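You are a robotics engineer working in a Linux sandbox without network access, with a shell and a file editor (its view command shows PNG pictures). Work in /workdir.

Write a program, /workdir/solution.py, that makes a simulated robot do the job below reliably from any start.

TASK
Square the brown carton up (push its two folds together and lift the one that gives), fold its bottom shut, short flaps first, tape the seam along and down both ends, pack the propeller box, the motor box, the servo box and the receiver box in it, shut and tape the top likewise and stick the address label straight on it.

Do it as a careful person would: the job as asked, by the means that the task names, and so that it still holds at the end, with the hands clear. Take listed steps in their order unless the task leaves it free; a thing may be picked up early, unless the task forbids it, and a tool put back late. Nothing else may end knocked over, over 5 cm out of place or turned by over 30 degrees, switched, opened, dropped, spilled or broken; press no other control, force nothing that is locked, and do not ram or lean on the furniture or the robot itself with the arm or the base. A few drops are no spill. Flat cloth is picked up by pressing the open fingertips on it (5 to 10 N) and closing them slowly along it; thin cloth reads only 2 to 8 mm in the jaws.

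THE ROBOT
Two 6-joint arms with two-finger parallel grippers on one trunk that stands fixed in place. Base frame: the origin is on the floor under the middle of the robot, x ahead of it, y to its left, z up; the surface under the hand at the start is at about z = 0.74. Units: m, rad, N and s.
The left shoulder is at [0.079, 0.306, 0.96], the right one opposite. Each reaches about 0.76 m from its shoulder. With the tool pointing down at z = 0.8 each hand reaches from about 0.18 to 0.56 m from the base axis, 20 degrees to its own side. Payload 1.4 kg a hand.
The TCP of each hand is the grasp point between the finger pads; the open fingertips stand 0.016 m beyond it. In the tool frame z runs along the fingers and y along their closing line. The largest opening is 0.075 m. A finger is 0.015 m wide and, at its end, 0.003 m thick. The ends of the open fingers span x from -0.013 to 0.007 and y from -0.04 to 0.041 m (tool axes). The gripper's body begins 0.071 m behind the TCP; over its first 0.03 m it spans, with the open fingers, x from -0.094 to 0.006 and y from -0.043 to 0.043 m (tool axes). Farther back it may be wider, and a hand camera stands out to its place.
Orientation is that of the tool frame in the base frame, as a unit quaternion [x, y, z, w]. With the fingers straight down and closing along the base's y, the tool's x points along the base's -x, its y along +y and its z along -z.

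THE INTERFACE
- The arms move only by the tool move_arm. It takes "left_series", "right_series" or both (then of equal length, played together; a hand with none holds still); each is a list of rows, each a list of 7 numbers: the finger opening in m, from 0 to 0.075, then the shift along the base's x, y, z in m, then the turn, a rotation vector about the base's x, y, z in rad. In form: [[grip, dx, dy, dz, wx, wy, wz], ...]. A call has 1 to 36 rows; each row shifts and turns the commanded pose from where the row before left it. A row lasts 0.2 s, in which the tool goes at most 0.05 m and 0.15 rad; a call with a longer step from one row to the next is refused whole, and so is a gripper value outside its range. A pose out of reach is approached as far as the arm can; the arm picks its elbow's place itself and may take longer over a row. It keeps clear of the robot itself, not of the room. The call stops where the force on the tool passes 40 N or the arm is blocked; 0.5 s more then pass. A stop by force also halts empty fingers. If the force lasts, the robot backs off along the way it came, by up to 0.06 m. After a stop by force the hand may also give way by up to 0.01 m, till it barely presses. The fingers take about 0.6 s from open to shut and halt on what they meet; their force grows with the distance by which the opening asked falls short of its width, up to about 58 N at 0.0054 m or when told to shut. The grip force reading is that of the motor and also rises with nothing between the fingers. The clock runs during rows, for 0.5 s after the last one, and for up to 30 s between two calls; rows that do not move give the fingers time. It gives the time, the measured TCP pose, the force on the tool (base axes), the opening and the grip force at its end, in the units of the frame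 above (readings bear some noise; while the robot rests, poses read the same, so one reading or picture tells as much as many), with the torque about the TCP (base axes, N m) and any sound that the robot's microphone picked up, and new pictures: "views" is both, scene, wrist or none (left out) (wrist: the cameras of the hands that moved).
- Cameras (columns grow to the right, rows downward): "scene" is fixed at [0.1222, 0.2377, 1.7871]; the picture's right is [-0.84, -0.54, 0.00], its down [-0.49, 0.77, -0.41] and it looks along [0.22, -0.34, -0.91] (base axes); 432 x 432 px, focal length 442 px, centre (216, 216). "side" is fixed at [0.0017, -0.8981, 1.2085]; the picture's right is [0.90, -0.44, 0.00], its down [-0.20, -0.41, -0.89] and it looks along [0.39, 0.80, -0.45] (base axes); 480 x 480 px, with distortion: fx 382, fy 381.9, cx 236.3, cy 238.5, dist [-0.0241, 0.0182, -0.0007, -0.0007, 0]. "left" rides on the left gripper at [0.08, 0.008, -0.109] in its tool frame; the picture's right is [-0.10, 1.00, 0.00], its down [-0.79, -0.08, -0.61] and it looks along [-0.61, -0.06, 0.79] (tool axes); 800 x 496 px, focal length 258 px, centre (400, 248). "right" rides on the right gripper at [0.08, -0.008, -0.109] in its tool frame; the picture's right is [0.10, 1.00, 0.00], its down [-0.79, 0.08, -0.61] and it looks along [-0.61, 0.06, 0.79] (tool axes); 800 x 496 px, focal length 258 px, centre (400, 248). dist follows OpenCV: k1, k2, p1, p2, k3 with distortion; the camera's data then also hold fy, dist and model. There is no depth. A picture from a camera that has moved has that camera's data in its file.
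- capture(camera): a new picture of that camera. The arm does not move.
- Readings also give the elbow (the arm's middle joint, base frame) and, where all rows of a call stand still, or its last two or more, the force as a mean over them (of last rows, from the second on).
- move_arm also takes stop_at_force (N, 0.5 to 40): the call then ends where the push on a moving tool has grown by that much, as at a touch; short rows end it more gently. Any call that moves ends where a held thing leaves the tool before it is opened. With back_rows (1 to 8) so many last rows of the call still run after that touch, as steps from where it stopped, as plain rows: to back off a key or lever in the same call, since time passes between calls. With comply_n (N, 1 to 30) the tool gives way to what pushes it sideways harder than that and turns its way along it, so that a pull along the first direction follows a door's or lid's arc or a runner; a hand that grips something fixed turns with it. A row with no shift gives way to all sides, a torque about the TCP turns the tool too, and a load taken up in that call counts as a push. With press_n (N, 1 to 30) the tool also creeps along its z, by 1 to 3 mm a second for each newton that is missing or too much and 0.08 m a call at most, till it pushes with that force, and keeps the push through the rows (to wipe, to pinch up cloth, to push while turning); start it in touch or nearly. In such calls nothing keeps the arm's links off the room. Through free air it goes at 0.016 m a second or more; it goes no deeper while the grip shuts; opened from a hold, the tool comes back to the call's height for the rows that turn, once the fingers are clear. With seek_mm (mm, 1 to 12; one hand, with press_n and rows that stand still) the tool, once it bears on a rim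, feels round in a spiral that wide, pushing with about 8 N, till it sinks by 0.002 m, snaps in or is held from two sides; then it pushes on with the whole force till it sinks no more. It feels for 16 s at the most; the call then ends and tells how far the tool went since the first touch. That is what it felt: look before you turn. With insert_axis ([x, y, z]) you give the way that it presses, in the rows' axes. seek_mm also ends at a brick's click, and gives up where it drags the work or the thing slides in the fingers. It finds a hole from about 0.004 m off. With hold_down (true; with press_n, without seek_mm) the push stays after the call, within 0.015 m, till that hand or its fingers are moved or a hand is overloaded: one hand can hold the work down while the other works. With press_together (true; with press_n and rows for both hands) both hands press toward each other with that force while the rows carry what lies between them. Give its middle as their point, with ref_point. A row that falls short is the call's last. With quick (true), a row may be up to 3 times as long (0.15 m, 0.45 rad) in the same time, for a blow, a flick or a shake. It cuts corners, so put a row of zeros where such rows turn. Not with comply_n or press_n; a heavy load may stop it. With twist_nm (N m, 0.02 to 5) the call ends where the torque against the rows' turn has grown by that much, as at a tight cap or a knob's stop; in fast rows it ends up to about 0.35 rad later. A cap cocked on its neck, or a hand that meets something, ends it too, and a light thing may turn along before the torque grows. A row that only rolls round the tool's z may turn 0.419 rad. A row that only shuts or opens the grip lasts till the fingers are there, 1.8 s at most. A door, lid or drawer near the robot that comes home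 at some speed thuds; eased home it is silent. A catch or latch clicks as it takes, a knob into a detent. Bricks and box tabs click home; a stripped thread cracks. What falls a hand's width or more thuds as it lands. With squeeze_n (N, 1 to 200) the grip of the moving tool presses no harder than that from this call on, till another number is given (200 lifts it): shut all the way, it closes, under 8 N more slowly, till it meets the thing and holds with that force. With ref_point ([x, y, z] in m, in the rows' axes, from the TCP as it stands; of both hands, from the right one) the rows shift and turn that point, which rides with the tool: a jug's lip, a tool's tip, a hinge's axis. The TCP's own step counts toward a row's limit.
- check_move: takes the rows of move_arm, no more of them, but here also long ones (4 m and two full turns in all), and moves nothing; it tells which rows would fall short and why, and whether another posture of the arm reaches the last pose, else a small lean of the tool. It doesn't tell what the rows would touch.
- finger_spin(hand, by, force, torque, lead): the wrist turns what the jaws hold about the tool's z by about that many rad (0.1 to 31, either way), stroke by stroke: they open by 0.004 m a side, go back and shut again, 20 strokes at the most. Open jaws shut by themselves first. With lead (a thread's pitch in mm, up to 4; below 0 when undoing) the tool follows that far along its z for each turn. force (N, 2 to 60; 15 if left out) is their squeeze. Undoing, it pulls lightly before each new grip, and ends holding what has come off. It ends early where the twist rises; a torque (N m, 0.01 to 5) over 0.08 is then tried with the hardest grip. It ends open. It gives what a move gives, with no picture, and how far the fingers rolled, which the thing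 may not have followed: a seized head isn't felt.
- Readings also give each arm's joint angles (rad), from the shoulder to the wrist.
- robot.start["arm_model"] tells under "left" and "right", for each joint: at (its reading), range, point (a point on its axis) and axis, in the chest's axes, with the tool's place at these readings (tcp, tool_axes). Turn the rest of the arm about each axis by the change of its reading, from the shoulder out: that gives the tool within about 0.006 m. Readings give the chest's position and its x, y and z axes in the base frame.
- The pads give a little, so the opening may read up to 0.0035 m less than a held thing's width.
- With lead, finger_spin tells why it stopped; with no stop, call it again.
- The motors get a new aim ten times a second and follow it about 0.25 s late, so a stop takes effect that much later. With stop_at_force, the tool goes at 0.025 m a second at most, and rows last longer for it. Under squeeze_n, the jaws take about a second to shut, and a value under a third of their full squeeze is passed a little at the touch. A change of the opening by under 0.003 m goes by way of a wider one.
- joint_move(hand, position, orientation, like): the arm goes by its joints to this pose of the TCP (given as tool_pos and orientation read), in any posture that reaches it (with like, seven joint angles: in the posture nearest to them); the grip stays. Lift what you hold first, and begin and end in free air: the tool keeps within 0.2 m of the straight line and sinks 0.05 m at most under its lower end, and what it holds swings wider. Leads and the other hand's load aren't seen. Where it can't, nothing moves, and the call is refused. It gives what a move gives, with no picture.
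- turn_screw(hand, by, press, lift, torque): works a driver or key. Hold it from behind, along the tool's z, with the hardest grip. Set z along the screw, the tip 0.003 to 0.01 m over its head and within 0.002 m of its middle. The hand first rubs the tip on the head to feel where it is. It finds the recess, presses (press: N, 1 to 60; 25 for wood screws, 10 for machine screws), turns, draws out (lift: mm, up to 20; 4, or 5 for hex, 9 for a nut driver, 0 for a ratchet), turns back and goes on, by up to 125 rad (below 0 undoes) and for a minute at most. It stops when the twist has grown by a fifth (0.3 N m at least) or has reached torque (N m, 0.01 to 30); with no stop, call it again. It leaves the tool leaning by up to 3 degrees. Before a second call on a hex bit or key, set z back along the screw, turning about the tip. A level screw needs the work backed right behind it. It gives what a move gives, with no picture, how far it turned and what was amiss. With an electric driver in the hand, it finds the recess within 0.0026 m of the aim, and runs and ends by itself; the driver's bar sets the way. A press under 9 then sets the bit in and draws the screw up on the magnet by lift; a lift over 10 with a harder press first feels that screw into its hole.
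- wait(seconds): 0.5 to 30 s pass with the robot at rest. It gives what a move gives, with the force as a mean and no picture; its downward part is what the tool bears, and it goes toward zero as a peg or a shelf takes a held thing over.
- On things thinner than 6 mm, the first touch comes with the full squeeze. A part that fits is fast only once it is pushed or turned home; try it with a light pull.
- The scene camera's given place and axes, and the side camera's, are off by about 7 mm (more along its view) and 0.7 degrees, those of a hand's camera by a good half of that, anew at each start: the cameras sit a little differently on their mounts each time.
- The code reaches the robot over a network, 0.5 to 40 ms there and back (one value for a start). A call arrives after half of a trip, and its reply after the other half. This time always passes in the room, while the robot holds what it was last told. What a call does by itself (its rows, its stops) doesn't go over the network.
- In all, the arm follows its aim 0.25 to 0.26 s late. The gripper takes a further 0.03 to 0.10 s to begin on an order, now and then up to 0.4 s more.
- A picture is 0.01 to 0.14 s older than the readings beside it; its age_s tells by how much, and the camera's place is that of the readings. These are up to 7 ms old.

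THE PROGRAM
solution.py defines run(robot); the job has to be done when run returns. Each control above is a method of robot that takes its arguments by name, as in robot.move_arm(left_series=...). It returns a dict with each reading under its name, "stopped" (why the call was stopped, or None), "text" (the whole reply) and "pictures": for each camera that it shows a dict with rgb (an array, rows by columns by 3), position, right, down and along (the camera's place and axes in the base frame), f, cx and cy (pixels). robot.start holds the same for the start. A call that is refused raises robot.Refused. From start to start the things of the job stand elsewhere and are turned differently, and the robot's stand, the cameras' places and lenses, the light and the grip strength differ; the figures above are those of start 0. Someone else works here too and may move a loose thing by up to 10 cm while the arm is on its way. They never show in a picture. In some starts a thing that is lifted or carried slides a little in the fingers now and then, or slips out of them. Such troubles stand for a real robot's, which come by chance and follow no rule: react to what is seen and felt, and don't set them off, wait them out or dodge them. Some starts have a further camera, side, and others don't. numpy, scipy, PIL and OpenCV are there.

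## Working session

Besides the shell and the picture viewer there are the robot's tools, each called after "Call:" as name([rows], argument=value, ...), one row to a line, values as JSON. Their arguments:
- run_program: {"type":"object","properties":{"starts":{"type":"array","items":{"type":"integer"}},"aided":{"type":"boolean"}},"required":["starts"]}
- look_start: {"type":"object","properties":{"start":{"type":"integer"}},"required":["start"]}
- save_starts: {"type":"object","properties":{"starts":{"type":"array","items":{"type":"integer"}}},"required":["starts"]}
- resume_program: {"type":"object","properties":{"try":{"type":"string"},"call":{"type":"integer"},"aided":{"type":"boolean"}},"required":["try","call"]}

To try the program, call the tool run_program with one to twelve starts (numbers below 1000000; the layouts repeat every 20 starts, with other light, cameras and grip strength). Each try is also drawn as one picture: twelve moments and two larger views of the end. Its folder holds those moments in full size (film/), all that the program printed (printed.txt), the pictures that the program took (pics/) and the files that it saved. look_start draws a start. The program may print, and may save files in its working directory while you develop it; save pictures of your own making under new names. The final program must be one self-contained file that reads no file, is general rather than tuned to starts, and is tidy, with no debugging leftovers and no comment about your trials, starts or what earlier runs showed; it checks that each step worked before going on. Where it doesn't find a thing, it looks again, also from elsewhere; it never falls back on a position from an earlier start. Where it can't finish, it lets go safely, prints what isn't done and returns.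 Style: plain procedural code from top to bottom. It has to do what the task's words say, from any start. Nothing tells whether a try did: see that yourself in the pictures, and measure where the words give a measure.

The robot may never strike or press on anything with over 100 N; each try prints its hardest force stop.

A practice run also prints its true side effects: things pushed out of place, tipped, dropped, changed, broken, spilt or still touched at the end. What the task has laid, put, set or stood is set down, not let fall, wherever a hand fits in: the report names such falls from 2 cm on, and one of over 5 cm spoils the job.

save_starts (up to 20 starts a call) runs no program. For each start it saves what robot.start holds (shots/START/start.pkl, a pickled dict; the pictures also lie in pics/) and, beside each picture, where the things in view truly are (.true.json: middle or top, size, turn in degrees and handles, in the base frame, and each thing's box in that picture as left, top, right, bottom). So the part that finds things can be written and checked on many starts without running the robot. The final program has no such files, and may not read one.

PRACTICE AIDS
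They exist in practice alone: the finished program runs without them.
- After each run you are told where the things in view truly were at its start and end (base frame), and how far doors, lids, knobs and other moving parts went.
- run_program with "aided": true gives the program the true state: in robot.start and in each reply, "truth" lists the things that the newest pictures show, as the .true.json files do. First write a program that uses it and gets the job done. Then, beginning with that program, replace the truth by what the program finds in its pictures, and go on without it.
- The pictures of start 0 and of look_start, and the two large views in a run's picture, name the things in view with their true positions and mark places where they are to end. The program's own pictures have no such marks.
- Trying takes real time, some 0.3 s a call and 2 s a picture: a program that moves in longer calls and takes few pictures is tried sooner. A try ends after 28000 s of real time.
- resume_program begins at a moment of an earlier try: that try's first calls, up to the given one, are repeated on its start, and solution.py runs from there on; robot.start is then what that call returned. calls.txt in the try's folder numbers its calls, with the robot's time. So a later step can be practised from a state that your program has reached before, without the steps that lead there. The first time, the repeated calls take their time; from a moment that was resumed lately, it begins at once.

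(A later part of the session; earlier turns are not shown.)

```bash
cd /workdir/dev; cat plan.py fit.py survey.py
```

```text
from body import *
from motion import *

BEAM = cuboid((-0.07, -0.44, 0.79), (0.158, 0.44, 0.862))
POST = cuboid((-0.08, -0.03, 0.86), (-0.015, 0.03, 1.7))
MARGIN = 0.025
FINGER = np.array([[-0.0025, 0.002, 0.009, 0.008], [-0.005, 0.004, -0.005, 0.011], [-0.003, 0.006, -0.022, 0.011], [-0.022, 0.006, -0.024, 0.012],
                   *[[x, 0.01, -0.043, 0.012] for x in (-0.004, -0.022, -0.04)], *[[x, 0.008, -0.062, 0.014] for x in np.linspace(-0.085, -0.004, 5)]])
PALM = np.array([*[[x, y, -0.08, 0.021] for x in (-0.06, -0.03) for y in (-0.025, 0, 0.025)], *[[-0.0445, 0, z, 0.033] for z in (-0.11, -0.14, -0.17)],
                 [0.092, 0, -0.123, 0.027], *[[x, 0, -0.13, 0.012] for x in (0.005, 0.03, 0.055)]])
GIRTH = np.r_[0.033, 0.035, 0.035, [0.042] * 8]


def block(T, lo, hi):
    """A box to keep clear of, given by two corners in the frame T."""
    return inv(T @ pose(np.add(lo, hi) / 2)), np.abs(np.subtract(hi, lo)) / 2


def balls(hand, q, opening):
    """Middles and radii of spheres that cover the arm, the hand and what it holds."""
    shoulder, elbow, first, second, T = links(hand, q)
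    finger = FINGER + [0, opening / 2, 0, 0]
    own = np.vstack([finger, finger * [1, -1, 1, 1], PALM, S["load"][hand]])
    out = np.cross(unit(second - first), [-np.sin(q[0]), np.cos(q[0]), 0])
    arm = [second, second + 0.06 * out, (first + second) / 2, *np.linspace(first, elbow, 6), *np.linspace(elbow, shoulder, 4)[1:3]]
    return np.vstack([apply(T, own[:, :3]), arm]), np.r_[own[:, 3], GIRTH]


def corners_of(blocks):
    return [apply(inv(T), cuboid(-half, half)) for T, half in blocks]


def clearance(blocks):
    """A function that tells how far points stay from these blocks."""
    frames, halves = np.array([b[0][:3] for b in blocks]), np.array([b[1] for b in blocks])

    def distance(points):
        d = np.abs((points @ frames[:, :, :3].reshape(-1, 3).T).reshape(len(points), -1, 3) + frames[:, :, 3]) - halves
        return (np.linalg.norm(np.maximum(d, 0), axis=2) + np.minimum(d.max(2), 0)).min(1)

    return distance


def world_without(*names):
    return [b for name, blocks in S["world"].items() if name not in names for b in blocks]


def gauge(hand, ignore=(), also=()):
    """A function that tells how far the arm's spheres stay from the things known, the other arm and its own upper arm."""
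    other, from_things = HANDS[hand == "left"], clearance([*world_without(*ignore), *also])
    centres, sizes = balls(other, joints(other, aimed(other))[0], gap(other))

    def distance(points, radii):
        d = from_things(points)
        if other not in ignore:
            d = np.minimum(d, (np.linalg.norm(points[:, None] - centres, axis=2) - sizes).min(1))
        upper = np.vstack([points[-3:], BASE[hand], BASE[hand] - 0.06 * Z])
        d[:-10] = np.minimum(d[:-10], np.linalg.norm(points[:-10, None] - upper, axis=2).min(1) - 0.072)
        return d - radii

    return distance


def way(hand, q0, q1, opening):
    """Joint angles that lead from q0 to q1 clear of everything, or None."""
    distance = gauge(hand)
    ends = [(p, distance(p, r)) for p, r in (balls(hand, q, opening) for q in (q0, q1))]
    lever = np.array([0.5, 0.5, 0.45, 0.25, 0.2, 0.12]) + 0.2 * bool(len(S["load"][hand]))

    def free(a, b):
        s, length = 0, np.linalg.norm((b - a) * lever) + 1e-9
        while True:
            p, r = balls(hand, a + s * (b - a), opening)
            need = np.min([d - 0.002 + 0.15 * np.linalg.norm(p - at, axis=1) for at, d in ends], 0)
            spare = (distance(p, r) - np.minimum(need, MARGIN)).min()
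            if spare < 0 or s == 1:
                return spare >= 0
            s = min(1, s + (0.01 + spare) / length)

    if ends[1][1].min() < -0.03:
        return None
    if free(q0, q1):
        return [q0, q1]
    chance, trees, found = np.random.default_rng(0), [[[q0]], [[q1]]], []
    for i in range(1500):
        mine, others = trees[i % 2], trees[1 - i % 2]
        q = mine[chance.integers(len(mine))][-1] + chance.normal(0, chance.uniform(0.01, 0.1), 6) / lever
        q = np.clip(q, LIMITS[:, 0] + [0, 0, 0.5, 0, 0, 0] + 0.13, LIMITS[:, 1] - 0.13)
        a, b = (min(tree, key=lambda path: np.linalg.norm((path[-1] - q) * lever)) for tree in (mine, others))
        if free(a[-1], q):
            mine.append(a + [q])
            if free(q, b[-1]):
                found.append((a + [q] + b[::-1])[::1 - 2 * (i % 2)])
        if len(found) > 3 or (found and i > 400):
            break
    if not found:
        return None
    path = min(found, key=lambda p: np.linalg.norm(np.diff(p, axis=0) * lever, axis=1).sum())
    for _ in range(2):
        path, short = [a + s * (b - a) for a, b in zip(path, path[1:]) for s in (0, 0.5)] + path[-1:], []
        while len(path) > 1:
            short.append(path[0])
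            path = path[next((k for k in range(len(path) - 1, 1, -1) if free(path[0], path[k])), 1):]
        path = (short + path)[::-1]
    return path


def sweep(hand, q0, q1, pace=1):
    """The rows that take the arm from one set of joint angles to another."""
    fine = [links(hand, q0 + s * (q1 - q0))[-1] for s in np.linspace(0, 1, 13)]
    n = int(np.ceil(12 * max(max(d / 0.046, a / 0.14) for d, a in map(apart, fine, fine[1:])) / pace)) or 1
    return [links(hand, q0 + s * (q1 - q0))[-1] for s in np.arange(1, n + 1) / n]


def travel(hand, T, grip=None):
    """Take the hand through free air to this pose."""
    q, room = joints(hand, T)
    path = way(hand, joints(hand, aimed(hand))[0], q, max(gap(hand), grip or 0)) if room > -0.05 else None
    require(path, f"the {hand} hand finds no free way")
    rows = [row for a, b in zip(path, path[1:]) for row in sweep(hand, a, b, 0.7 if len(S["load"][hand]) else 1)]
    play({hand: rows}, None if grip is None else {hand: grip})


def hover(hand, T, grip=None):
    """Travel to this pose and settle there. Gives the hand's lead."""
    travel(hand, T, grip)
    return settle({hand: T})[hand]


def parking(hand):
    return pose([0.27, 0.42 if hand == "left" else -0.5, 0.98], aim([0.15, 0, -1], -X))


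def park(*hands):
    for hand in hands:
        if max(apart(aimed(hand), parking(hand))) > 0.03:
            travel(hand, parking(hand))


def furnish():
    """Note the table and the robot's stand."""
    S["world"] = {"table": [block(np.eye(4), (-1, -2, 0.5), (2, 2, TABLE))],
                  "stand": [block(np.eye(4), BEAM[0], BEAM[-1]), block(np.eye(4), POST[0] - 0.02, POST[-1] + 0.02)]}


def clear_of_stand(points):
    """How far a thing with these points lies in front of the robot's stand, whose beam hangs low over the table."""
    return np.where(np.abs(points[..., 1]) < BEAM[-1, 1] + 0.02, points[..., 0] - BEAM[-1, 0], 1).min(-1)


def axes(azimuth, lean, roll=0):
    """Tool axes with the fingers leaning from straight down toward this azimuth. With no roll the camera is behind them."""
    return rot(Z, azimuth) @ rot(Y, -lean) @ aim(-Z, -X) @ rot(Z, roll)
from body import *

LONG, WIDE, HIGH, BOARD, FLAP = 0.24, 0.17, 0.101, 0.0035, 0.085
CELL = 0.005
# Each colour's hue and its leeway in degrees, its least saturation, and the mix of red, green and blue that sets it off.
COLOURS = {"red": (6, 22, 0.35, (1, -1, 0)), "yellow": (80, 12, 0.6, (0, 1, -1)), "green": (140, 22, 0.2, (-1.5, 1.5, 0)),
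           "blue": (238, 20, 0.2, (-1.5, 0, 1.5))}


def ramp(x, a, b):
    return np.clip((x - a) / (b - a), 0, 1).astype(np.float32)


def table_grey(view):
    """The table's colour in this picture."""
    spots = np.array([[x, y, TABLE] for x in np.arange(0.22, 0.62, 0.01) for y in np.arange(-0.5, 0.2, 0.01)])
    px = project(view, spots[(spots - view["T"][:3, 3]) @ view["T"][:3, 2] > 0.03])
    c = sample(view["smooth"], px[((px > 0) & (px < np.array(view["rgb"].shape[1::-1]) - 1)).all(1)]) + 1
    c = c[(c[:, 1] > 0.8 * np.median(c[:, 1])) & (np.abs(np.log(c[:, 0] * c[:, 2] / c[:, 1] ** 2)) < 0.2) & (np.log(c[:, 0] / c[:, 2]) > -0.1)]
    warm = np.log(c[:, 0] / c[:, 2])
    return np.median(c[warm < np.percentile(warm, 10) + 0.15], 0)


def tint(view, colour):
    """Two layers: how far each pixel differs from the table toward this colour, and how like the colour it is."""
    if colour not in view:
        lin = (view["smooth"] / view["grey"]).astype(np.float32)
        u, w = np.moveaxis(-np.diff(np.log(lin + 0.03)), -1, 0)
        strength, light = np.hypot(u, w), lin[..., 1]
        if colour == "brown":
            level = lin[..., 0] - lin[..., 2]
            like = ramp(u, 0.08, 0.16) * ramp(w, 0.08, 0.18) * ramp(w - u, -0.25, -0.1) * ramp(w - 2 * u, 0.45, 0.25) * ramp(level, 0.06, 0.11)
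        elif colour == "redness":
            level, like = u, (u + 3) / 4
        elif colour == "white":
            level, like = light - 0.6, ramp(light, 1.05, 1.3) * ramp(strength, 0.2, 0.12)
        elif colour == "table":
            level, like = light, ramp(light, 0.55, 0.7) * ramp(light, 1.4, 1.25) * ramp(strength, 0.11, 0.07)
        else:
            hue, leeway, least, mix = COLOURS[colour]
            level = lin @ np.float32(mix)
            like = ramp(np.abs((np.degrees(np.arctan2(w, u)) - hue + 180) % 360 - 180), 1.5 * leeway, leeway) * ramp(strength, 0.8 * least, 1.2 * least)
        view[colour] = np.dstack([level, like])
    return view[colour]


def rim_samples(view, T, faces, hidden, step=7):
    """Points on the outline of these quadrilaterals as seen from T: face, corner, and part of the way to the next."""
    scale = 3
    px = project(view, faces, T)
    front = (((faces - T[:3, 3]) @ T[:3, 2]) > 0.01).all(1)
    h, w = hidden.shape
    cover = np.zeros((h * scale, w * scale), np.uint8)
    for face, quad, whole in zip(faces, px, front):
        if not whole:
            fine = np.linspace(face, np.roll(face, -1, 0), 30).reshape(-1, 3)
            quad = project(view, fine[(fine - T[:3, 3]) @ T[:3, 2] > 0.01], T)
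        if len(quad) > 2:
            cv2.fillConvexPoly(cover, cv2.convexHull(((quad + 0.5) * scale).astype(np.int32)), 1)
    picks = []
    for i, face in enumerate(faces):
        for k in range(4):
            n = int(np.clip(np.linalg.norm(px[i, k] - px[i, (k + 1) % 4]) / step, 2, 60))
            picks += [(i, k, t) for t in (np.arange(n) + 0.5) / n]
    picks = np.array(picks)
    i, k = picks[:, 0].astype(int), picks[:, 1].astype(int)
    P = rim_points(faces, picks)
    p = project(view, P, T)
    along = project(view, P + 1e-3 * (faces[i, (k + 1) % 4] - faces[i, k]), T) - p
    normal = along[:, ::-1] * [1, -1] / (np.linalg.norm(along, axis=1, keepdims=True) + 1e-12)
    inward = project(view, P + 1e-2 * (faces[i].mean(1) - P), T) - p
    normal *= np.where((normal * inward).sum(1) > 0, -1, 1)[:, None]
    ok = ((P - T[:3, 3]) @ T[:3, 2] > 0.02) & ((p > 3) & (p < [w - 4, h - 4])).all(1)
    ok &= sample(cover, (p + 1.5 * normal + 0.5) * scale) == 0
    ok &= sample(cover, (p - 2 * normal + 0.5) * scale) == 1
    ok &= sample(hidden, p) == 0
    return picks[ok], p[ok], normal[ok]


def rim_points(faces, picks):
    i, k, t = picks[:, 0].astype(int), picks[:, 1].astype(int), picks[:, 2:]
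    return faces[i, k] * (1 - t) + faces[i, (k + 1) % 4] * t


def find_rim(image, hidden, p, normal, reach):
    """Where, along each normal, the thing ends. image holds a colour contrast and how like the thing each pixel is."""
    d = np.arange(-reach - 3, reach + 3.01, 0.5)
    px = p[:, None] + d[:, None] * normal[:, None]
    level, like = np.moveaxis(sample(image, px), -1, 0)
    blind = (sample(hidden, px) > 0) | ((px < 1) | (px > np.array(hidden.shape[::-1]) - 2)).any(-1)
    n = len(d) - 12
    inside = sum(level[:, j:j + n] for j in (1, 2, 3, 4)) / 4
    outside = sum(level[:, j:j + n] for j in (8, 9, 10, 11)) / 4
    score = (inside - outside) / (np.abs(inside) + 0.1) * like[:, 2:2 + n] * ~(blind[:, :n] | blind[:, 12:])
    best = (score * np.exp(-0.5 * (d[6:-6] / reach) ** 2)).argmax(1)
    rows = np.arange(len(p))[:, None]
    near = best[:, None] + np.arange(2, 11)
    slope = np.maximum(level[rows, near - 1] - level[rows, near + 1], 0) ** 2 + 1e-9
    return (slope * d[near]).sum(1) / slope.sum(1), ramp(score[rows[:, 0], best], 0.2, 0.45)


def fit_outline(scene, x, spread, views, reaches, colour):
    """Fit x so that the faces of scene(x) = (faces, camera poses) have the outline that the views show.

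    Returns x, its covariance, and for each view the rim points expected and those found where expected."""
    start, x, spread = np.array(x, float), np.array(x, float), np.array(spread, float)
    for reach in reaches:
        faces, cameras = scene(x)
        found = []
        for view, T in zip(views, cameras):
            picks, p, normal = rim_samples(view, T, faces, view["hidden"])
            shift, weight = find_rim(tint(view, colour), view["hidden"], p, normal, reach) if len(p) else (np.zeros(0),) * 2
            found.append((picks, p + shift[:, None] * normal, normal, weight))

        def misses(x):
            faces, cameras = scene(x)
            return [((project(v, rim_points(faces, f[0]), T) - f[1]) * f[2]).sum(1) for v, T, f in zip(views, cameras, found)]

        weight = np.concatenate([f[3] for f in found])
        now = np.concatenate(misses(x))
        J = np.column_stack([(np.concatenate(misses(x + 1e-3 * e)) - now) / 1e-3 for e in np.diag(spread)])
        step = np.zeros(len(x))
        for scale in (reach / 2, reach / 3, reach / 4, reach / 4):
            w = weight / (1 + ((now + J @ step) / scale) ** 2) ** 2 / max(1, reach / 4) ** 2
            H = J.T @ (w[:, None] * J) + np.eye(len(x))
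            step = -np.linalg.solve(H, J.T @ (w * now) + (x - start) / spread)
        x = x + step * spread
    tally = np.array([(len(m), ((np.abs(m) < 1.5) & (f[3] > 0.3)).sum()) for m, f in zip(misses(x), found)])
    return x, np.linalg.inv(H) * np.outer(spread, spread), tally


def table_map(view, colour, cells):
    """How like this colour the picture is at these places, from -1 to 1, and 0 where it does not show them."""
    px = project(view, cells)
    known = ((cells - view["T"][:3, 3]) @ view["T"][:3, 2] > 0.03) & ((px > 1) & (px < np.array(view["rgb"].shape[1::-1]) - 2)).all(-1)
    return (2 * sample(tint(view, colour)[..., 1], px) - 1) * (known & (sample(view["hidden"], px) == 0))


def level_grid(middle, span, height):
    x, y = np.meshgrid(*[c + np.arange(-span, span, CELL) for c in middle[:2]], indexing="ij")
    return np.dstack([x, y, np.full(x.shape, height)])


def match(views, colour, faces, near, span, yaws):
    """The place (x, y, yaw), within span of near, where the outline of these faces best covers the colour, and how well."""
    size = np.linalg.norm(faces[..., :2], axis=-1).max()
    half, band = int(size / CELL) + 14, min(0.025, 0.4 * size) / CELL
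    cells = level_grid(near, span + half * CELL, TABLE + faces[..., 2].max())
    votes = [table_map(view, colour, cells) for view in views]
    allowed = (np.linalg.norm(cells[..., :2] - near[:2], axis=-1) < span) & (np.abs(cells[..., :2] - (0.42, -0.1)) < (0.36, 0.68)).all(-1)
    best = (-np.inf,)
    for yaw in yaws:
        points, score, shown = apply(frame(*near[:2], yaw), faces), 0, 0
        for view, vote in zip(views, votes):
            eye, cover = view["T"][:3, 3], np.zeros((2 * half + 1,) * 2, np.uint8)
            shadow = eye + (points - eye) * (cells[0, 0, 2] - eye[2]) / (points[..., 2:] - eye[2])
            for quad in (shadow[..., 1::-1] - near[1::-1]) / CELL + half:
                cv2.fillConvexPoly(cover, cv2.convexHull((16 * quad).astype(np.int32)), 1, shift=4)
            inside, outside = (cv2.distanceTransform(m, cv2.DIST_L2, 3) for m in (cover, 1 - cover))
            kernel, ring = np.where(inside > band, 0.3, cover), (outside > 0) & (outside <= band)
            kernel = (kernel / kernel.sum() - ring / ring.sum()).astype(np.float32) / 2
            score = score + cv2.filter2D(vote, -1, kernel, borderType=cv2.BORDER_CONSTANT)
            shown = shown + cv2.filter2D(np.abs(vote), -1, np.abs(kernel), borderType=cv2.BORDER_CONSTANT)
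        score = np.where(allowed, score / np.maximum(shown, 1) ** 0.5, -1)
        k = np.unravel_index(score.argmax(), score.shape)
        if score[k] > best[0]:
            best = (score[k], np.array([*cells[k][:2], yaw]))
    return best[::-1]


def fit_shape(views, colour, shape, x, spread):
    """Fit x so that the faces shape(x) have the outline that the views show, each camera being a little off.

    Returns x, the share of the outline in view that is found there, and how far x may be off."""
    n = len(x)
    slack = [[0.002] * 3 + [0.005] * 3 if view["camera"] in HANDS else [0.001] * 3 + [0.0005] * 3 for view in views]

    def scene(y):
        return shape(y[:n]), [view["T"] @ nudge(d) for view, d in zip(views, y[n:].reshape(-1, 6))]

    y, C, tally = fit_outline(scene, np.r_[x, np.zeros(6 * len(views))], np.r_[spread, np.ravel(slack)], views, (12, 8, 6, 4, 3, 2, 2), colour)
    return y[:n], tally[:, 1].sum() / (tally[:, 0].sum() + 2), np.sqrt(np.diag(C))[:n]


def nudge(x):
    return pose(x[:3], turn(x[3:6]))
from fit import *
from plan import *

TIPS = np.array([[0.005, -0.039, 0.015], [0.005, 0.039, 0.015]])


def look(camera, hide_loads=True):
    """A new picture with its corrected camera pose and a mask of the robot."""
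    return seen(camera, S["robot"].capture(camera=camera)["pictures"][camera], hide_loads)


def seen(camera, picture, hide_loads=True):
    view = view_of(picture)
    view["camera"] = camera
    view["T"] = measured(camera) @ S["mount"][camera] if camera in HANDS else S["mount"][camera]
    view["grey"] = S["grey"][camera] if camera in S["grey"] else table_grey(view)
    others = [p for h in HANDS if h != camera for p in arm_parts(h, measured(h), gap(h))]
    loads = [apply(measured(h), cuboid(b[:3] - b[3], b[:3] + b[3])) for h in HANDS for b in S["load"][h]]
    view["hidden"] = paint(view, others + loads * hide_loads + [BEAM, POST], 16 if camera in HANDS else 5)
    if camera in HANDS:
        view["read"] = as_read(camera)
        view["hidden"] |= paint(view, [apply(measured(camera), p) for p in hand_parts(camera, gap(camera))[:6]], 14)
    return view


def flat_faces():
    """The upper layer of the flat carton. Its middle is the origin, y points to the left fold, x to the top flaps."""
    left, slot = (LONG + WIDE) / 2 + 0.0016, (LONG - WIDE) / 2

    def quad(y0, y1, x0, x1):
        return [[x, y, np.interp(y, [slot, left], [0.0135, 0.007])] for x, y in ((x0, y0), (x0, y1), (x1, y1), (x1, y0))]

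    faces = [quad(slot, left, -0.047, 0.047), quad(-left, slot, -HIGH / 2, HIGH / 2)]
    for s in (-1, 1):
        faces += [quad(slot + 0.0033, left - 0.0037, s * 0.047, s * 0.1358), quad(0.0037 - left, slot - 0.0033, s * HIGH / 2, s * 0.1358)]
    return np.array(faces)


def find_flat(view):
    place = match([view], "brown", flat_faces(), np.array([0.4, -0.1, 0]), 0.4, np.radians(np.arange(-45, 46, 3)))[0]
    return fit_outline(lambda x: (apply(frame(*x), flat_faces()), [view["T"]]), place, [0.02, 0.02, 0.1], [view], (6, 4, 3, 2), "brown")[0]


def viewpoints(hand, K, count):
    """Poses, as unlike as may be, from which the hand's camera sees the flat carton at K."""
    chance, distance, pool = np.random.default_rng(0), gauge(hand), []
    for _ in range(2500):
        d = chance.uniform([-0.25, -0.33, 0.19], [0.15, 0.33, 0.42])
        R = aim(-d, Y) @ rot(Z, chance.uniform(0, 360)) @ rot(X, chance.uniform(-30, 0)) @ rot(Y, chance.uniform(-25, 25))
        q, room = joints(hand, pose(K[:3, 3] + d, R) @ inv(S["mount"][hand]))
        if np.linalg.norm(d) < 0.45 and room > 0.12 and distance(*balls(hand, q, OPEN)).min() > MARGIN:
            pool.append(q)
    pool, home, chosen = np.array(pool), joints(hand, parking(hand))[0], []
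    for _ in range(count):
        spread = np.min([np.linalg.norm((pool - q) * [2, 2, 2, 1, 1.3, 0.5], axis=1) for q in chosen or [home]], 0)
        chosen.append(pool[spread.argmax() if chosen else spread.argmin()])
    order = [home]
    while chosen:
        order.append(chosen.pop(np.argmin([np.abs(q - order[-1]).max() for q in chosen])))
    return [links(hand, q)[-1] for q in order[1:]]


def sight(view, place):
    """The camera's pose relative to the flat carton, with its covariance, or None if the outline does not fit."""
    faces = flat_faces()
    T = inv(frame(*match([view], "brown", faces, place, 0.13, place[2] + np.radians(np.arange(-15, 16, 3)))[0])) @ view["T"]
    wide = view["camera"] in HANDS
    x, C, tally = fit_outline(lambda x: (faces, [T @ nudge(x)]), np.zeros(6), [0.03] * 3 + [0.1 if wide else 0.03] * 3, [view],
                              (24, 18, 12, 8, 5, 3, 3, 2) if wide else (4, 3, 2, 2), "brown")
    if tally[0, 1] > max(30, 0.6 * tally[0, 0]):
        return view["camera"], view.get("read"), T @ nudge(x), C


def fingertips(hand, views):
    """Where the corners of the open fingertips show in the hand's camera, or None."""
    red = np.percentile([v["rgb"][..., 0] for v in views], 75, axis=0).astype(np.float32)
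    tips = []
    for u, v in project(views[0], TIPS, S["mount"][hand]):
        x0, y0 = int(u) - 28, int(v) - 32
        patch = cv2.resize(red[y0:y0 + 64, x0:x0 + 56], None, fx=4, fy=4, interpolation=cv2.INTER_CUBIC)
        dark, light = np.percentile(patch[-40:], 15), np.median(patch[:40])
        if light < 1.8 * dark:
            return None
        labels = cv2.connectedComponents((patch < 0.45 * dark + 0.55 * light).astype(np.uint8))[1]
        ys, xs = np.nonzero(labels == np.bincount(labels[-1][labels[-1] > 0]).argmax())
        if ys.min() < 8:
            return None
        tips.append([x0 + (xs[ys < ys.min() + 8].mean() + 0.5) / 4 - 0.5, y0 + ys.min() / 4 - 0.5])
    return views[0], np.array(tips)


def calibrate(sightings, tips, place, mounts):
    """Fit the arms' errors, the cameras' mounts and the carton's place to the sightings."""
    cameras = (*HANDS, "scene")
    spread = np.r_[[0.1, 0.1, 0.3], [0.015, 0.015, 0.02, 0.045, 0.03, 0.05, 0.005, 0.005, 0.005] * 2,
                   ([0.004] * 3 + [0.007] * 3) * 2, [0.008] * 3 + [0.012] * 3]
    slack = np.diag([0.0012] * 3 + [0.005] * 3) ** 2
    whiten = [np.linalg.inv(np.linalg.cholesky(C + slack * (c in HANDS))) for c, _, _, C in sightings]
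    middle = {h: pose([0.33, BASE[h][1] / 2, 0.87], aim(-Z, -X)) for h in HANDS}

    def split(y):
        x = y * spread
        error = {h: np.r_[e[:6], e[6:] + (middle[h] - truly(h, middle[h], e))[:3, 3] + e[6:]] for h, e in zip(HANDS, x[3:21].reshape(2, 9))}
        return place + x[:3], error, {c: mounts[c] @ nudge(n) for c, n in zip(cameras, x[21:].reshape(3, 6))}

    def misses(y):
        at, error, mount = split(y)
        out = []
        for (c, read, T, _), W in zip(sightings, whiten):
            D = inv(frame(*at) @ T) @ (truly(c, read, error[c]) @ mount[c] if c in HANDS else mount[c])
            out.append(W @ np.r_[D[:3, 3], rotvec(D[:3, :3])])
        out += [(project(t[0], TIPS, mount[h]) - t[1]).ravel() / 1.2 for h, t in tips.items() if t]
        return np.concatenate(out + [y])

    y = np.zeros(len(spread))
    for step in range(4):
        r = misses(y)
        if step < 2:
            J = np.column_stack([(misses(y + 1e-3 * e) - r) / 1e-3 for e in np.eye(len(y))])
        misfit = np.sqrt((r[:6 * len(sightings)].reshape(-1, 6) ** 2).mean(1))
        weight = np.ones(len(r))
        weight[:6 * len(sightings)] = np.repeat(1 / np.sqrt(1 + (step > 0) * (misfit / 2) ** 4), 6)
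        y -= np.linalg.lstsq(J * weight[:, None], r * weight, rcond=None)[0]
    at, S["error"], mount = split(y)
    S["mount"].update(mount)
    return at, misfit


def find_leaflet(views, place):
    """Note where the leaflet leans behind the carton. If it is not made out, the room where it may stand stays barred."""
    def sheet(length):
        return np.array([[[0, -0.211, 0], [0, 0.211, 0], [0, 0.211, length], [0, -0.211, length]]]) @ rot(Y, 30).T + 0.003 * Z

    near = place_of(frame(*place) @ pose(0.28 * X))
    near = match(views, "white", sheet(0.05), near, 0.14, near[2] + np.radians(np.arange(-30, 31, 3)))[0]
    at, share, doubt = fit_shape(views, "white", lambda x: apply(frame(*x), sheet(0.301)), near, [0.03, 0.03, 0.1])
    DBG[0]("leaflet", place_of(inv(frame(*place)) @ frame(*near)), place_of(inv(frame(*place)) @ frame(*at)), np.degrees(at[2]), share)
    if share > 0.55:
        S["world"]["leaflet"] = [block(frame(*at) @ pose(0 * X, rot(Y, 30)), (-0.005, -0.215, 0), (0.2, 0.215, 0.305))]


def survey():
    """Look at the flat carton from many sides to learn how the arms and cameras truly stand. Gives the carton's place and the views."""
    mounts = dict(S["mount"])
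    S["world"]["unseen"] = [block(np.eye(4), (0, -2, TABLE), (2, 2, TABLE + 0.085))]
    for hand in HANDS:
        travel(hand, parking(hand), OPEN)
    scene = look("scene")
    S["grey"]["scene"] = scene["grey"]
    guess = place = find_flat(scene)
    sightings, tips, views = [s for s in [sight(scene, place)] if s], {}, [scene]
    S["world"]["leaflet"] = [block(frame(*place) @ pose(0.22 * X, rot(Y, 20)), (0, -0.35, 0), (0.3, 0.35, 0.36))]
    for hand in HANDS:
        own = []
        for T in viewpoints(hand, frame(*place), 8):
            travel(hand, T)
            own.append(look(hand))
            found = sight(own[-1], place)
            if found:
                sightings.append(found)
                place = calibrate(sightings, tips, guess, mounts)[0]
        S["grey"][hand] = np.median([v["grey"] for v in own], 0)
        tips[hand] = fingertips(hand, own)
        views += own
        park(hand)
    place, misfit = calibrate(sightings, tips, guess, mounts)
    good = [s[0] for s, m in zip(sightings, misfit) if m < 3]
    moved = np.linalg.norm((find_flat(dict(look("scene"), T=scene["T"])) - guess) * (1, 1, 0.2))
    DBG[0]("survey", place, misfit, moved)
    if min(good.count(hand) for hand in HANDS) < 4 or moved > 0.006:
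        S["error"], S["mount"] = {h: np.zeros(9) for h in HANDS}, mounts
        raise Trouble("the pictures of the flat carton do not agree")
    for view in views:
        c = view["camera"]
        view["T"] = truly(c, view["read"], S["error"][c]) @ S["mount"][c] if c in HANDS else S["mount"][c]
    find_leaflet(views, place)
    return place, views
```

```bash
cd /workdir/dev; cat see.py carry.py
```

```text
from survey import *

BOXES = {"propeller box": ("yellow", (0.14, 0.036, 0.034)), "motor box": ("red", (0.052, 0.052, 0.04)),
         "servo box": ("blue", (0.066, 0.042, 0.036)), "receiver box": ("green", (0.072, 0.044, 0.026))}
ROLL, ROLLER, HANDLE = np.array([0.033, 0.0096, 0]), np.array([0.138, -0.0525, 0]), -0.0178
GUN_HEIGHT, LABEL_HEIGHT = 0.029, 0.075
END = LONG / 2 + BOARD
SIDES = (-X, X, Y, -Y)


def box_corners(size):
    return np.multiply(size, (-0.5, -0.5, 0)), np.multiply(size, (0.5, 0.5, 1))


def box_faces(lo, hi):
    return cuboid(lo, hi)[[[0, 1, 3, 2], [4, 5, 7, 6], [0, 1, 5, 4], [2, 3, 7, 6], [0, 2, 6, 4], [1, 3, 7, 5]]]


def gun_faces():
    """The red parts of the gun, its handle and hub. x runs along the handle toward the roll, z up from the lying gun's middle."""
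    hub = ROLL + 0.025 * Z
    rim = [hub + rot(Z, a) @ (0.0357 * X) for a in range(0, 361, 15)]
    return np.vstack([box_faces((-0.1535, HANDLE - 0.0098, -0.013), (-0.026, HANDLE + 0.0098, 0.013)), [[hub, *rim[k:k + 3]] for k in range(0, 24, 2)]])


def label_faces():
    """The label round its middle. x runs away from the tab that stands out of the feeder."""
    return np.array([[[-0.057, -0.038, 0], [0.057, -0.038, 0], [0.057, 0.038, 0], [-0.057, 0.038, 0]]])


def faces_of(name, size):
    """The coloured faces of a thing that lies at the origin."""
    if name in BOXES:
        return box_faces(*box_corners(size))
    return gun_faces() + GUN_HEIGHT * Z if name == "gun" else label_faces() + LABEL_HEIGHT * Z


def colour_of(name):
    return BOXES[name][0] if name in BOXES else "red" if name == "gun" else "white"


def thing_blocks(name, T, size=None):
    """What a thing takes up when it lies on the table at T."""
    if name in BOXES:
        return [block(T, *box_corners(size))]
    if name == "label":
        return [block(T, (-0.034, -0.06, 0), (0.088, 0.06, LABEL_HEIGHT)), block(T, (-0.057, -0.038, LABEL_HEIGHT - 0.002), (0, 0.038, LABEL_HEIGHT))]
    return [block(T, (-0.022, -0.045, 0), (0.087, 0.064, 0.058)), block(T, (0.06, -0.066, 0), (0.153, 0, 0.056)),
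            block(T, (-0.154, HANDLE - 0.011, 0), (-0.02, HANDLE + 0.011, 0.046))]


def note(name, T, size=None):
    S["things"][name] = T, size
    S["world"][name] = thing_blocks(name, T, size)


def spot(name, views, near, span):
    """Look for a thing on the table in these views, within span of near. Notes it and tells whether it is there."""
    if name in BOXES:
        a, b, c = BOXES[name][1]
        sizes = sorted({(a, b, c), (a, c, b), (b, c, a)}, key=lambda size: size != S["things"].get(name, (None, (a, b, c)))[1])
        shapes = [(size, range(-45, 45, 15) if size[0] == size[1] else range(-90, 90, 15)) for size in sizes if size[2] < 0.08]
    else:
        shapes = [(None, range(-180, 180, 10) if name == "gun" else range(-80, 81, 10))]
    alike = corners_of(S["world"].get({"motor box": "gun", "gun": "motor box"}.get(name), []))
    views = [dict(view, hidden=view["hidden"] | paint(view, alike, 3)) for view in views]
    colour, found = colour_of(name), []
    for size, yaws in shapes:
        faces, yaws = faces_of(name, size), np.radians(yaws) + near[2]
        place, score = match(views, colour, faces, match(views, colour, faces, near, span, yaws)[0], 0.03, yaws)
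        place, share, doubt = fit_shape(views, colour, lambda x: apply(frame(*x), faces), place, [0.02, 0.02, 0.3])
        DBG[0]("spot", name, place, score, share, doubt)
        if score > 0.35 and share > 0.55 and (doubt < (0.004, 0.004, 0.08)).all():
            found.append((share - 0.15 * bool(found), frame(*place), size))
        if share > 0.7:
            break
    if found:
        note(name, *max(found, key=lambda f: f[0])[1:])
    return bool(found)


def vantage(hand, target, distance, elsewhere=0, facing=Z):
    """A pose from which the hand's camera sees the target, which faces that way."""
    chance, clear, home = np.random.default_rng(elsewhere), gauge(hand), joints(hand, parking(hand))[0]
    now, best = (aimed(hand) @ S["mount"][hand])[:3, 3], (-np.inf, parking(hand))
    for azimuth, slope, roll, down, far in chance.uniform([0, 20, 0, 14, 0.85], [360, 60, 360, 28, 1.25], (400, 5)):
        d = rot(Z, azimuth) @ rot(Y, slope) @ Z * distance * far
        if unit(d) @ facing > 0.5 and np.linalg.norm(target + d - now) > 0.12 * bool(elsewhere):
            T = pose(target + d, aim(-d, Z) @ rot(Z, roll) @ rot(X, -down)) @ inv(S["mount"][hand])
            q, room = joints(hand, T)
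            if room > 0.15:
                score = min(clear(*balls(hand, q, OPEN)).min(), 0.06) - 0.006 * np.linalg.norm(q - home)
                best = max(best, (score, T), key=lambda b: b[0])
    return best[1]


def find(names, near):
    """Look for these things round a place, and again from elsewhere and farther off till they are found."""
    for k, side in enumerate((0, 0, 0.2, -0.2, 0.45, -0.45)):
        target = np.array([near[0], np.clip(near[1] + side, -0.6, 0.4), TABLE])
        hand = HANDS[int(target[1] < -0.08)]
        travel(hand, vantage(hand, target, 0.3 + 0.02 * k, k))
        views = [look(hand)]
        park(hand)
        views.insert(0, look("scene"))
        names = [name for name in names if not spot(name, views, np.r_[target[:2], 0], 0.3)]
        if not names:
            return views
    raise Trouble(f"the {names[0]} is not found")


def table_edges(views):
    """The table's near, left and right edge, as rows (nx, ny, offset)."""
    cells = level_grid(S["carton"], 0.75, TABLE)
    seen_as = sum(table_map(view, "table", cells) for view in views)
    near = clearance(world_without("table", "stand", "leaflet"))(cells.reshape(-1, 3)).reshape(seen_as.shape)
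    parts = cv2.connectedComponents(cv2.morphologyEx(((seen_as > 0.3) | (near < 0.01)).astype(np.uint8), cv2.MORPH_OPEN, np.ones((5, 5))))[1]
    votes = np.where((parts == parts[len(parts) // 2, len(parts) // 2]) | (near < 0.02), 1, -0.6)
    shown = (seen_as != 0) & (clear_of_stand(cells[..., None, :]) > 0.01)
    cells, votes = cells[shown] - frame(*S["carton"][:3])[:3, 3], votes[shown]

    def edge(n, along, least, most, beyond):
        band = (cells @ n > beyond) & (cells @ along > least) & (cells @ along < most)
        strips = np.bincount((cells[band] @ n / CELL).astype(int), votes[band])
        k = np.cumsum(strips).argmax() + 1
        return min(strips[k - 3:k].sum(), -2 * strips[k:k + 3].sum()), *n[:2], -k * CELL - n[:2] @ S["carton"][:2]

    fits = [np.array([edge(-x, y, -0.4, 0.4, 0), edge(y, x, -0.15, 0.4, 0.3), edge(-y, x, -0.15, 0.4, 0.3)])
            for x, y, _ in (rot(Z, yaw).T for yaw in range(-35, 36))]
    return max(fits, key=lambda fit: fit[:, 0].sum())[:, 1:]


def carton_faces(x):
    """The carton's walls and flaps. x holds its place, its shear, the angles of its upper and its lower flaps, and whether it lies.

    The flaps come in the order near, far, left, right. A lying carton has its upper flaps away from the robot."""
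    faces, lying = [], round(x[12])
    for n, upper, lower in zip(SIDES, x[4:8], x[8:12]):
        middle, edge = n * (WIDE / 2 + BOARD, END, 0), np.abs(n[[1, 0, 2]]) * (WIDE / 2 + BOARD, END, 0)
        faces.append([middle + s * edge + z * HIGH / 2 * Z for s, z in ((-1, -1), (1, -1), (1, 1), (-1, 1))])
        for s, angle in ((1, upper), (-1, lower)):
            over = BOARD * np.sin(angle) ** 2 * abs(n[0])
            root, out = middle + s * (HIGH / 2 + over) * Z, (FLAP + over) * (s * np.cos(angle) * Z - np.sin(angle) * n)
            faces.append([root - 0.96 * edge, root + 0.96 * edge, root + 0.96 * edge + out, root - 0.96 * edge + out])
    faces = np.array(faces) @ np.array([[np.cos(x[3]), np.sin(x[3]), 0], Y, Z]) * (1, 1 - 0.026 * np.sin(x[3]) ** 2, 1)
    middle = WIDE / 2 * np.cos(x[3]) + BOARD if lying else rim_height(x) - HIGH / 2
    return apply(frame(*x[:3]) @ pose(middle * Z, rot(Y, 90 * lying)), faces)


def rim_height(x):
    return HIGH + (BOARD if x[8] > 0.8 else FLAP)


def carton_frame():
    """The carton's frame on the table, and the height of its upper hinges when it stands."""
    return frame(*S["carton"][:3]), rim_height(S["carton"])


def shear():
    return np.degrees(S["carton"][3])


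def flaps():
    return np.degrees(S["carton"][4:8])


def lying():
    return S["carton"][12] > 0.5


def expect(place=None, shear=None, upper=None, lower=None, lying=None):
    """Change what is believed of the carton (angles in degrees), and what it takes up."""
    x = S["carton"] = S["carton"].copy()
    for part, value, scale in ((x[:3], place, 1), (x[3:4], shear, DEGREE), (x[4:8], upper, DEGREE), (x[8:12], lower, DEGREE), (x[12:], lying, 1)):
        part[:] = part if value is None else np.multiply(value, scale)
    S["guesses"].insert(0, x)
    S["world"]["carton"] = [block(pose(q.mean(0), aim(np.cross(q[1] - q[0], q[3] - q[0]), q[1] - q[0])), -half, half)
                            for q in carton_faces(x) for half in [np.r_[np.linalg.norm(q[[1, 3]] - q[0], axis=1), BOARD] / 2]]


def fit_carton(views, x, search):
    """Fit the carton to these views, beginning at x or, with search, at the place round it that suits the first view best."""
    shut = np.abs(x[4:12] - np.pi / 2) < 0.02
    spread = np.r_[0.03, 0.03, 0.2, (0.3 if shut.any() else 10) * DEGREE, np.where(shut, 0.1, [12] * 4 + [2] * 4) * DEGREE, 0.001]
    if search:
        faces = carton_faces(np.r_[0, 0, 0, x[3:]]) - TABLE * Z
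        x = np.r_[match(views[:1], "brown", faces, x[:3], 0.18, x[2] + np.radians(np.arange(-42, 43, 6)))[0], x[3:]]
    return fit_shape(views, "brown", carton_faces, x, spread)


def check_things(views):
    """Look for the things that are no longer where they were noted."""
    scene = views[0]
    hidden = scene["hidden"] | paint(scene, carton_faces(S["carton"]), 3)
    for name in ("gun", *BOXES):
        if name in S["world"]:
            T, size = S["things"][name]
            shown = paint(scene, apply(T, faces_of(name, size))) > hidden
            like = tint(scene, colour_of(name))[..., 1][shown]
            if len(like) > 100 and like.mean() < 0.4:
                DBG[0]("moved", name, like.mean())
                if not spot(name, views, place_of(T), 0.15):
                    del S["world"][name]


def see_carton():
    """Measure the carton from three sides, and tell which of the states expected of it since the last look it is in. Gives the views."""
    for k in range(3):
        for hand in HANDS:
            travel(hand, vantage(hand, np.r_[S["carton"][:2], TABLE + 0.08], 0.38, k))
        views, best = [look(hand) for hand in HANDS], (None, 0)
        park(*HANDS)
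        views.insert(0, look("scene"))
        for search in (False, True):
            for x in S["guesses"]:
                if best[1] < 0.85 - 0.1 * search:
                    fit = fit_carton(views, x, search)
                    DBG[0]("guess", x, *fit)
                    best = fit if fit[1] > best[1] + 0.06 else best
        DBG[0]("carton", *best)
        if best[1] > 0.5 - 0.075 * k:
            S["carton"], S["guesses"] = best[0], []
            expect()
            check_things(views)
            return views
    raise Trouble("the carton is not found as it should be")


def check_unmoved():
    """Make sure that no bare table shows where the carton should be."""
    view = look("scene")
    inside = cv2.erode(paint(view, carton_faces(S["carton"])), np.ones((5, 5))) > view["hidden"]
    bare = cv2.morphologyEx((inside & (tint(view, "table")[..., 1] > 0.5)).astype(np.uint8), cv2.MORPH_OPEN, np.ones((3, 3))).sum()
    DBG[0]("bare", bare)
    require(bare < 80, "the carton has moved")
from see import *

WORK_GRIP = (0, -10, 0)
GUN_BALLS = np.array([*[[*(ROLL + rot(Z, a) @ (0.028 * X)), 0.031] for a in range(0, 360, 60)], [*ROLLER, 0.029], [0.1, -0.03, 0, 0.029],
                      [0.07, -0.03, 0, 0.029], [-0.005, -0.025, -0.015, 0.022], [-0.005, 0.003, -0.015, 0.022],
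                      *[[h, HANDLE, 0, 0.018] for h in (-0.138, -0.105, -0.072, -0.04)]])


def hold_pose(name, size, flip, lean, tilt):
    """The tool's pose on a box or the gun that lies at the origin."""
    if name == "gun":
        point = [-0.075 if flip else -0.052, HANDLE, GUN_HEIGHT - 0.003 - 0.0012 * min(0, lean + 10) * bool(flip)]
    else:
        point = [0, 0, max(size[2] - 0.008, 0.024 + 0.0004 * abs(tilt))]
    return pose(point, rot(Z, flip) @ rot(X, tilt) @ rot(Y, lean) @ aim(-Z, X))


def opening_for(name, size):
    return OPEN if name == "gun" else min(OPEN, size[1] + 0.026)


def holds(hand, name, T, size, flips=None, leans=(0, 8, -8), tilts=(0, 6, -6), room=0.06, also=()):
    """The holds (flip, lean, tilt) by which the hand gets at the thing at T, the best first."""
    distance, found = gauge(hand, ("table", name, *HANDS), also), []
    beneath = clearance(S["world"]["table"] + thing_blocks(name, T, size))
    for flip in flips or range(0, 360, 90 if size and size[0] == size[1] else 180):
        for lean in leans:
            for tilt in tilts:
                low = T @ hold_pose(name, size, flip, lean, tilt)
                (q, below), (_, above) = joints(hand, low), joints(hand, shifted(low, 0.05 * Z))
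                clear = distance(*balls(hand, q, opening_for(name, size))).min() if min(below, above) > room else -1
                if clear > -0.001 and beneath(apply(low, hand_body(hand, opening_for(name, size)))).min() > 0.002:
                    found.append((abs(lean) / 2 + abs(tilt) - 500 * min(clear, 0.025) - 20 * min(below, 0.3), flip, lean, tilt))
                    break
    return [hold[1:] for hold in sorted(found)]


def ready_holds(name, T, size, later=False):
    """The holds by which the right hand can take a thing to work with it: now, or later, with the carton open on its work spot."""
    carton = block(frame(*S["places"]["work"]), (-0.095, -0.13, 0), (0.095, 0.13, 0.19))
    return holds("right", name, T, size, *[[v] for v in WORK_GRIP] * (name == "gun"), room=0.14 if later else 0.06, also=[carton] * later)


def footprint(name, size):
    """Points on the outline of a thing that lies at the origin."""
    rims = [c[[0, 2, 6, 4]] for c in corners_of(thing_blocks(name, np.eye(4), size))]
    return np.vstack([np.linspace(rim, np.roll(rim, 1, 0), 4)[1:].reshape(-1, 3) for rim in rims]) + 0.02 * Z


def zones_for(name):
    """The room that a thing has to leave free: that kept for the carton and the hands and, unless it is the gun, for the gun at work."""
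    return S["zones"] + [block(frame(*S["places"]["work"]), (-0.04, -0.2, 0), (0.04, 0.17, 0.1))] * (name != "gun")


def free_spots(name, size):
    """Poses on the table where a thing is clear of everything and of the room kept for the carton, the handiest first."""
    distance, rim, found = clearance(world_without("table", name) + zones_for(name)), footprint(name, size), []
    spots = np.array([[x, y, TABLE] for x in np.arange(0.2, 0.62, 0.02) for y in np.arange(-0.7, -0.25 if name == "gun" else 0.45, 0.02)])
    spots = spots[np.linalg.norm(spots[:, :2] - BASE["right"][:2], axis=1) < 0.62]
    for yaw in np.radians(range(-20, 91, 10) if name == "gun" else range(0, 180, 30)):
        points = spots[:, None] + rim @ turn(yaw * Z).T
        inside = -(points[..., :2] @ S["edges"][:, :2].T + S["edges"][:, 2]).max((1, 2))
        keep = (inside > (-0.02 if name == "gun" else 0.01)) & (clear_of_stand(points) > 0.02)
        clear = distance(points[keep].reshape(-1, 3)).reshape(-1, len(rim)).min(1)
        far = np.maximum(np.linalg.norm(spots[keep, :2] - BASE["right"][:2], axis=1), 0.44)
        cost = far / 3 - np.minimum(clear, 0.05) - np.minimum(inside[keep], 0.03) + 0.02 * np.linalg.norm(spots[keep] - S["things"][name][0][:3, 3], axis=1)
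        found += [(c, x, y, yaw) for c, (x, y, _), room in zip(cost, spots[keep], clear) if room > 0.015]
    return [frame(*spot[1:]) for spot in sorted(found)]


def holding(hand):
    """The name of what the hand holds. Notes it as lost if the jaws have shut on nothing."""
    if hand in S["held"] and gap(hand) < 0.012:
        name = S["held"].pop(hand)[0]
        S["things"][name] = frame(*measured(hand)[:2, 3], 0), S["things"][name][1]
        S["load"][hand] = NO_LOAD
    return S["held"].get(hand, [None])[0]


def where(name):
    """A thing's pose on the table and its size; it is looked for first if it was lost."""
    if name not in S["world"]:
        find([name], S["things"][name][0][:2, 3])
    return S["things"][name]


def take(hand, name, hold):
    """Pick a thing up by this hold. Tells whether it still lay there when the hand came."""
    T, size = S["things"][name]
    grip = hold_pose(name, size, *hold)
    above = shifted(T @ grip, 0.05 * Z)
    lead = hover(hand, above, opening_for(name, size))
    if not spot(name, [look(hand)], place_of(T), 0.04):
        del S["world"][name]
        return False
    off, turned = apart(T, S["things"][name][0])
    if off > 0.015 or turned > 0.2 or S["things"][name][1] != size:
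        return False
    low = S["things"][name][0] @ grip
    go(hand, shifted(low, lead + 0.035 * Z), speed=0.08)
    lead = settle({hand: shifted(low, 0.035 * Z)})[hand]
    go(hand, shifted(low, lead), speed=0.08)
    lead = settle({hand: low})[hand]
    go(hand, aimed(hand), grip=0, squeeze_n=200 if name == "gun" else 20)
    DBG[0]("shut", name, gap(hand))
    if abs(gap(hand) - (size[1] if size else 0.023)) > 0.007:
        go(hand, aimed(hand), aimed(hand), aimed(hand), grip=opening_for(name, size))
        raise Trouble(f"the jaws have missed the {name}")
    del S["world"][name]
    if name == "gun":
        load = GUN_BALLS + (0, 0, GUN_HEIGHT, 0)
    else:
        load = np.array([[x * (size[0] - size[1]), 0, size[2] / 2, 0.6 * size[1]] for x in np.linspace(-0.5, 0.5, 4)])
    grip = hold_pose(name, size, *hold[:2], 0)
    S["held"][hand], S["load"][hand] = (name, hold, grip), np.c_[apply(inv(grip), load[:, :3]), load[:, 3]]
    out = (0.02 - clear_of_stand(apply(S["things"][name][0], footprint(name, size))).clip(max=0.02)) * X
    go(hand, *[shifted(low, lead + d) for d in (0.005 * Z, out + 0.005 * Z, out + 0.05 * Z)], speed=0.08)
    require(holding(hand), f"the {name} has slipped out")
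    return True


def release(hand, low, lead):
    """Lower what the hand holds till the tool is at low or it rests, and open the jaws. Gives the hand's lead."""
    name = holding(hand)
    require(name, f"the {hand} hand has lost its load")
    for height in (0.026, 0.017, 0.008, -0.003 * (name == "gun")):
        go(hand, shifted(low, lead + height * Z), speed=0.06)
        if force(hand)[2] > 10:
            break
        if height == 0.008:
            lead = settle({hand: shifted(low, height * Z)})[hand]
    go(hand, aimed(hand), aimed(hand), aimed(hand), grip=min(OPEN, gap(hand) + (0.03 if name == "gun" else 0.013)))
    del S["held"][hand]
    S["load"][hand] = NO_LOAD
    return lead


def put(hand, T, hold=None):
    """Set what the hand holds down on the table at T."""
    name, taken, grip = S["held"][hand]
    size = S["things"][name][1]
    low = T @ (grip if name == "gun" and not hold else hold_pose(name, size, *(hold or taken)))
    above = shifted(low, 0.05 * Z)
    release(hand, low, hover(hand, above))
    note(name, T, size)
    go(hand, shifted(above, 0.02 * Z), speed=0.1)


def put_away(hand):
    """Set what the hand holds down where it lay, or on a free spot if it cannot go there."""
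    name, hold, grip = S["held"][hand]
    (T, size), distance = S["things"][name], clearance(world_without("table"))
    rim = apply(T, footprint(name, size))
    for goal in [T] * bool(min(distance(rim).min(), clear_of_stand(rim)) > 0.015) + free_spots(name, size):
        if holds(hand, name, goal, size, *[[v] for v in hold], room=0.03):
            return put(hand, goal)
    raise Trouble(f"there is no place to put the {name}")


def plan_move(name, for_work):
    """A hand, its hold on a thing, a free spot and the hold there. The right hand can take it up there for work, if may or must be."""
    T, size = where(name)
    tilts = (0, 6, -6) if name == "gun" else (0, 8, -8, 16, -16, 24, -24)
    takes = [(hand, hold) for hand in HANDS for hold in holds(hand, name, T, size, None, (0, 10, -10, 15, -15, 20, -20), tilts)[:4]]
    spots = free_spots(name, size)
    for handy, most in ((True, 8), (True, 24), (for_work, 24)):
        for goal in spots:
            if not handy or ready_holds(name, goal, size, True):
                for hand, hold in takes:
                    puts = abs(hold[2]) <= most and holds(hand, name, goal, size, hold[:1] * (name == "gun"), hold[1:2], tilts[:1 + 2 * (name != "gun")])
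                    if puts:
                        return hand, hold, goal, puts[0]
    raise Trouble(f"there is no place to put the {name}")


def move(name, for_work):
    """Take a thing to a free spot."""
    for _ in range(4):
        hand, hold, goal, there = plan_move(name, for_work)
        DBG[0]("move", name, hand, hold, place_of(goal), there)
        if take(hand, name, hold):
            put(hand, goal, there)
            if not spot(name, [look(hand)], place_of(goal), 0.06):
                del S["world"][name]
            return park(hand)
    raise Trouble(f"the {name} is never where it was")


def fetch(name):
    """Get a thing into the right hand, ready for work, by way of a handier spot if need be."""
    for _ in range(6):
        if holding("right") == name:
            return
        options = ready_holds(name, *where(name))
        if options:
            take("right", name, options[0])
        else:
            move(name, True)
    raise Trouble(f"the {name} cannot be picked up")
```

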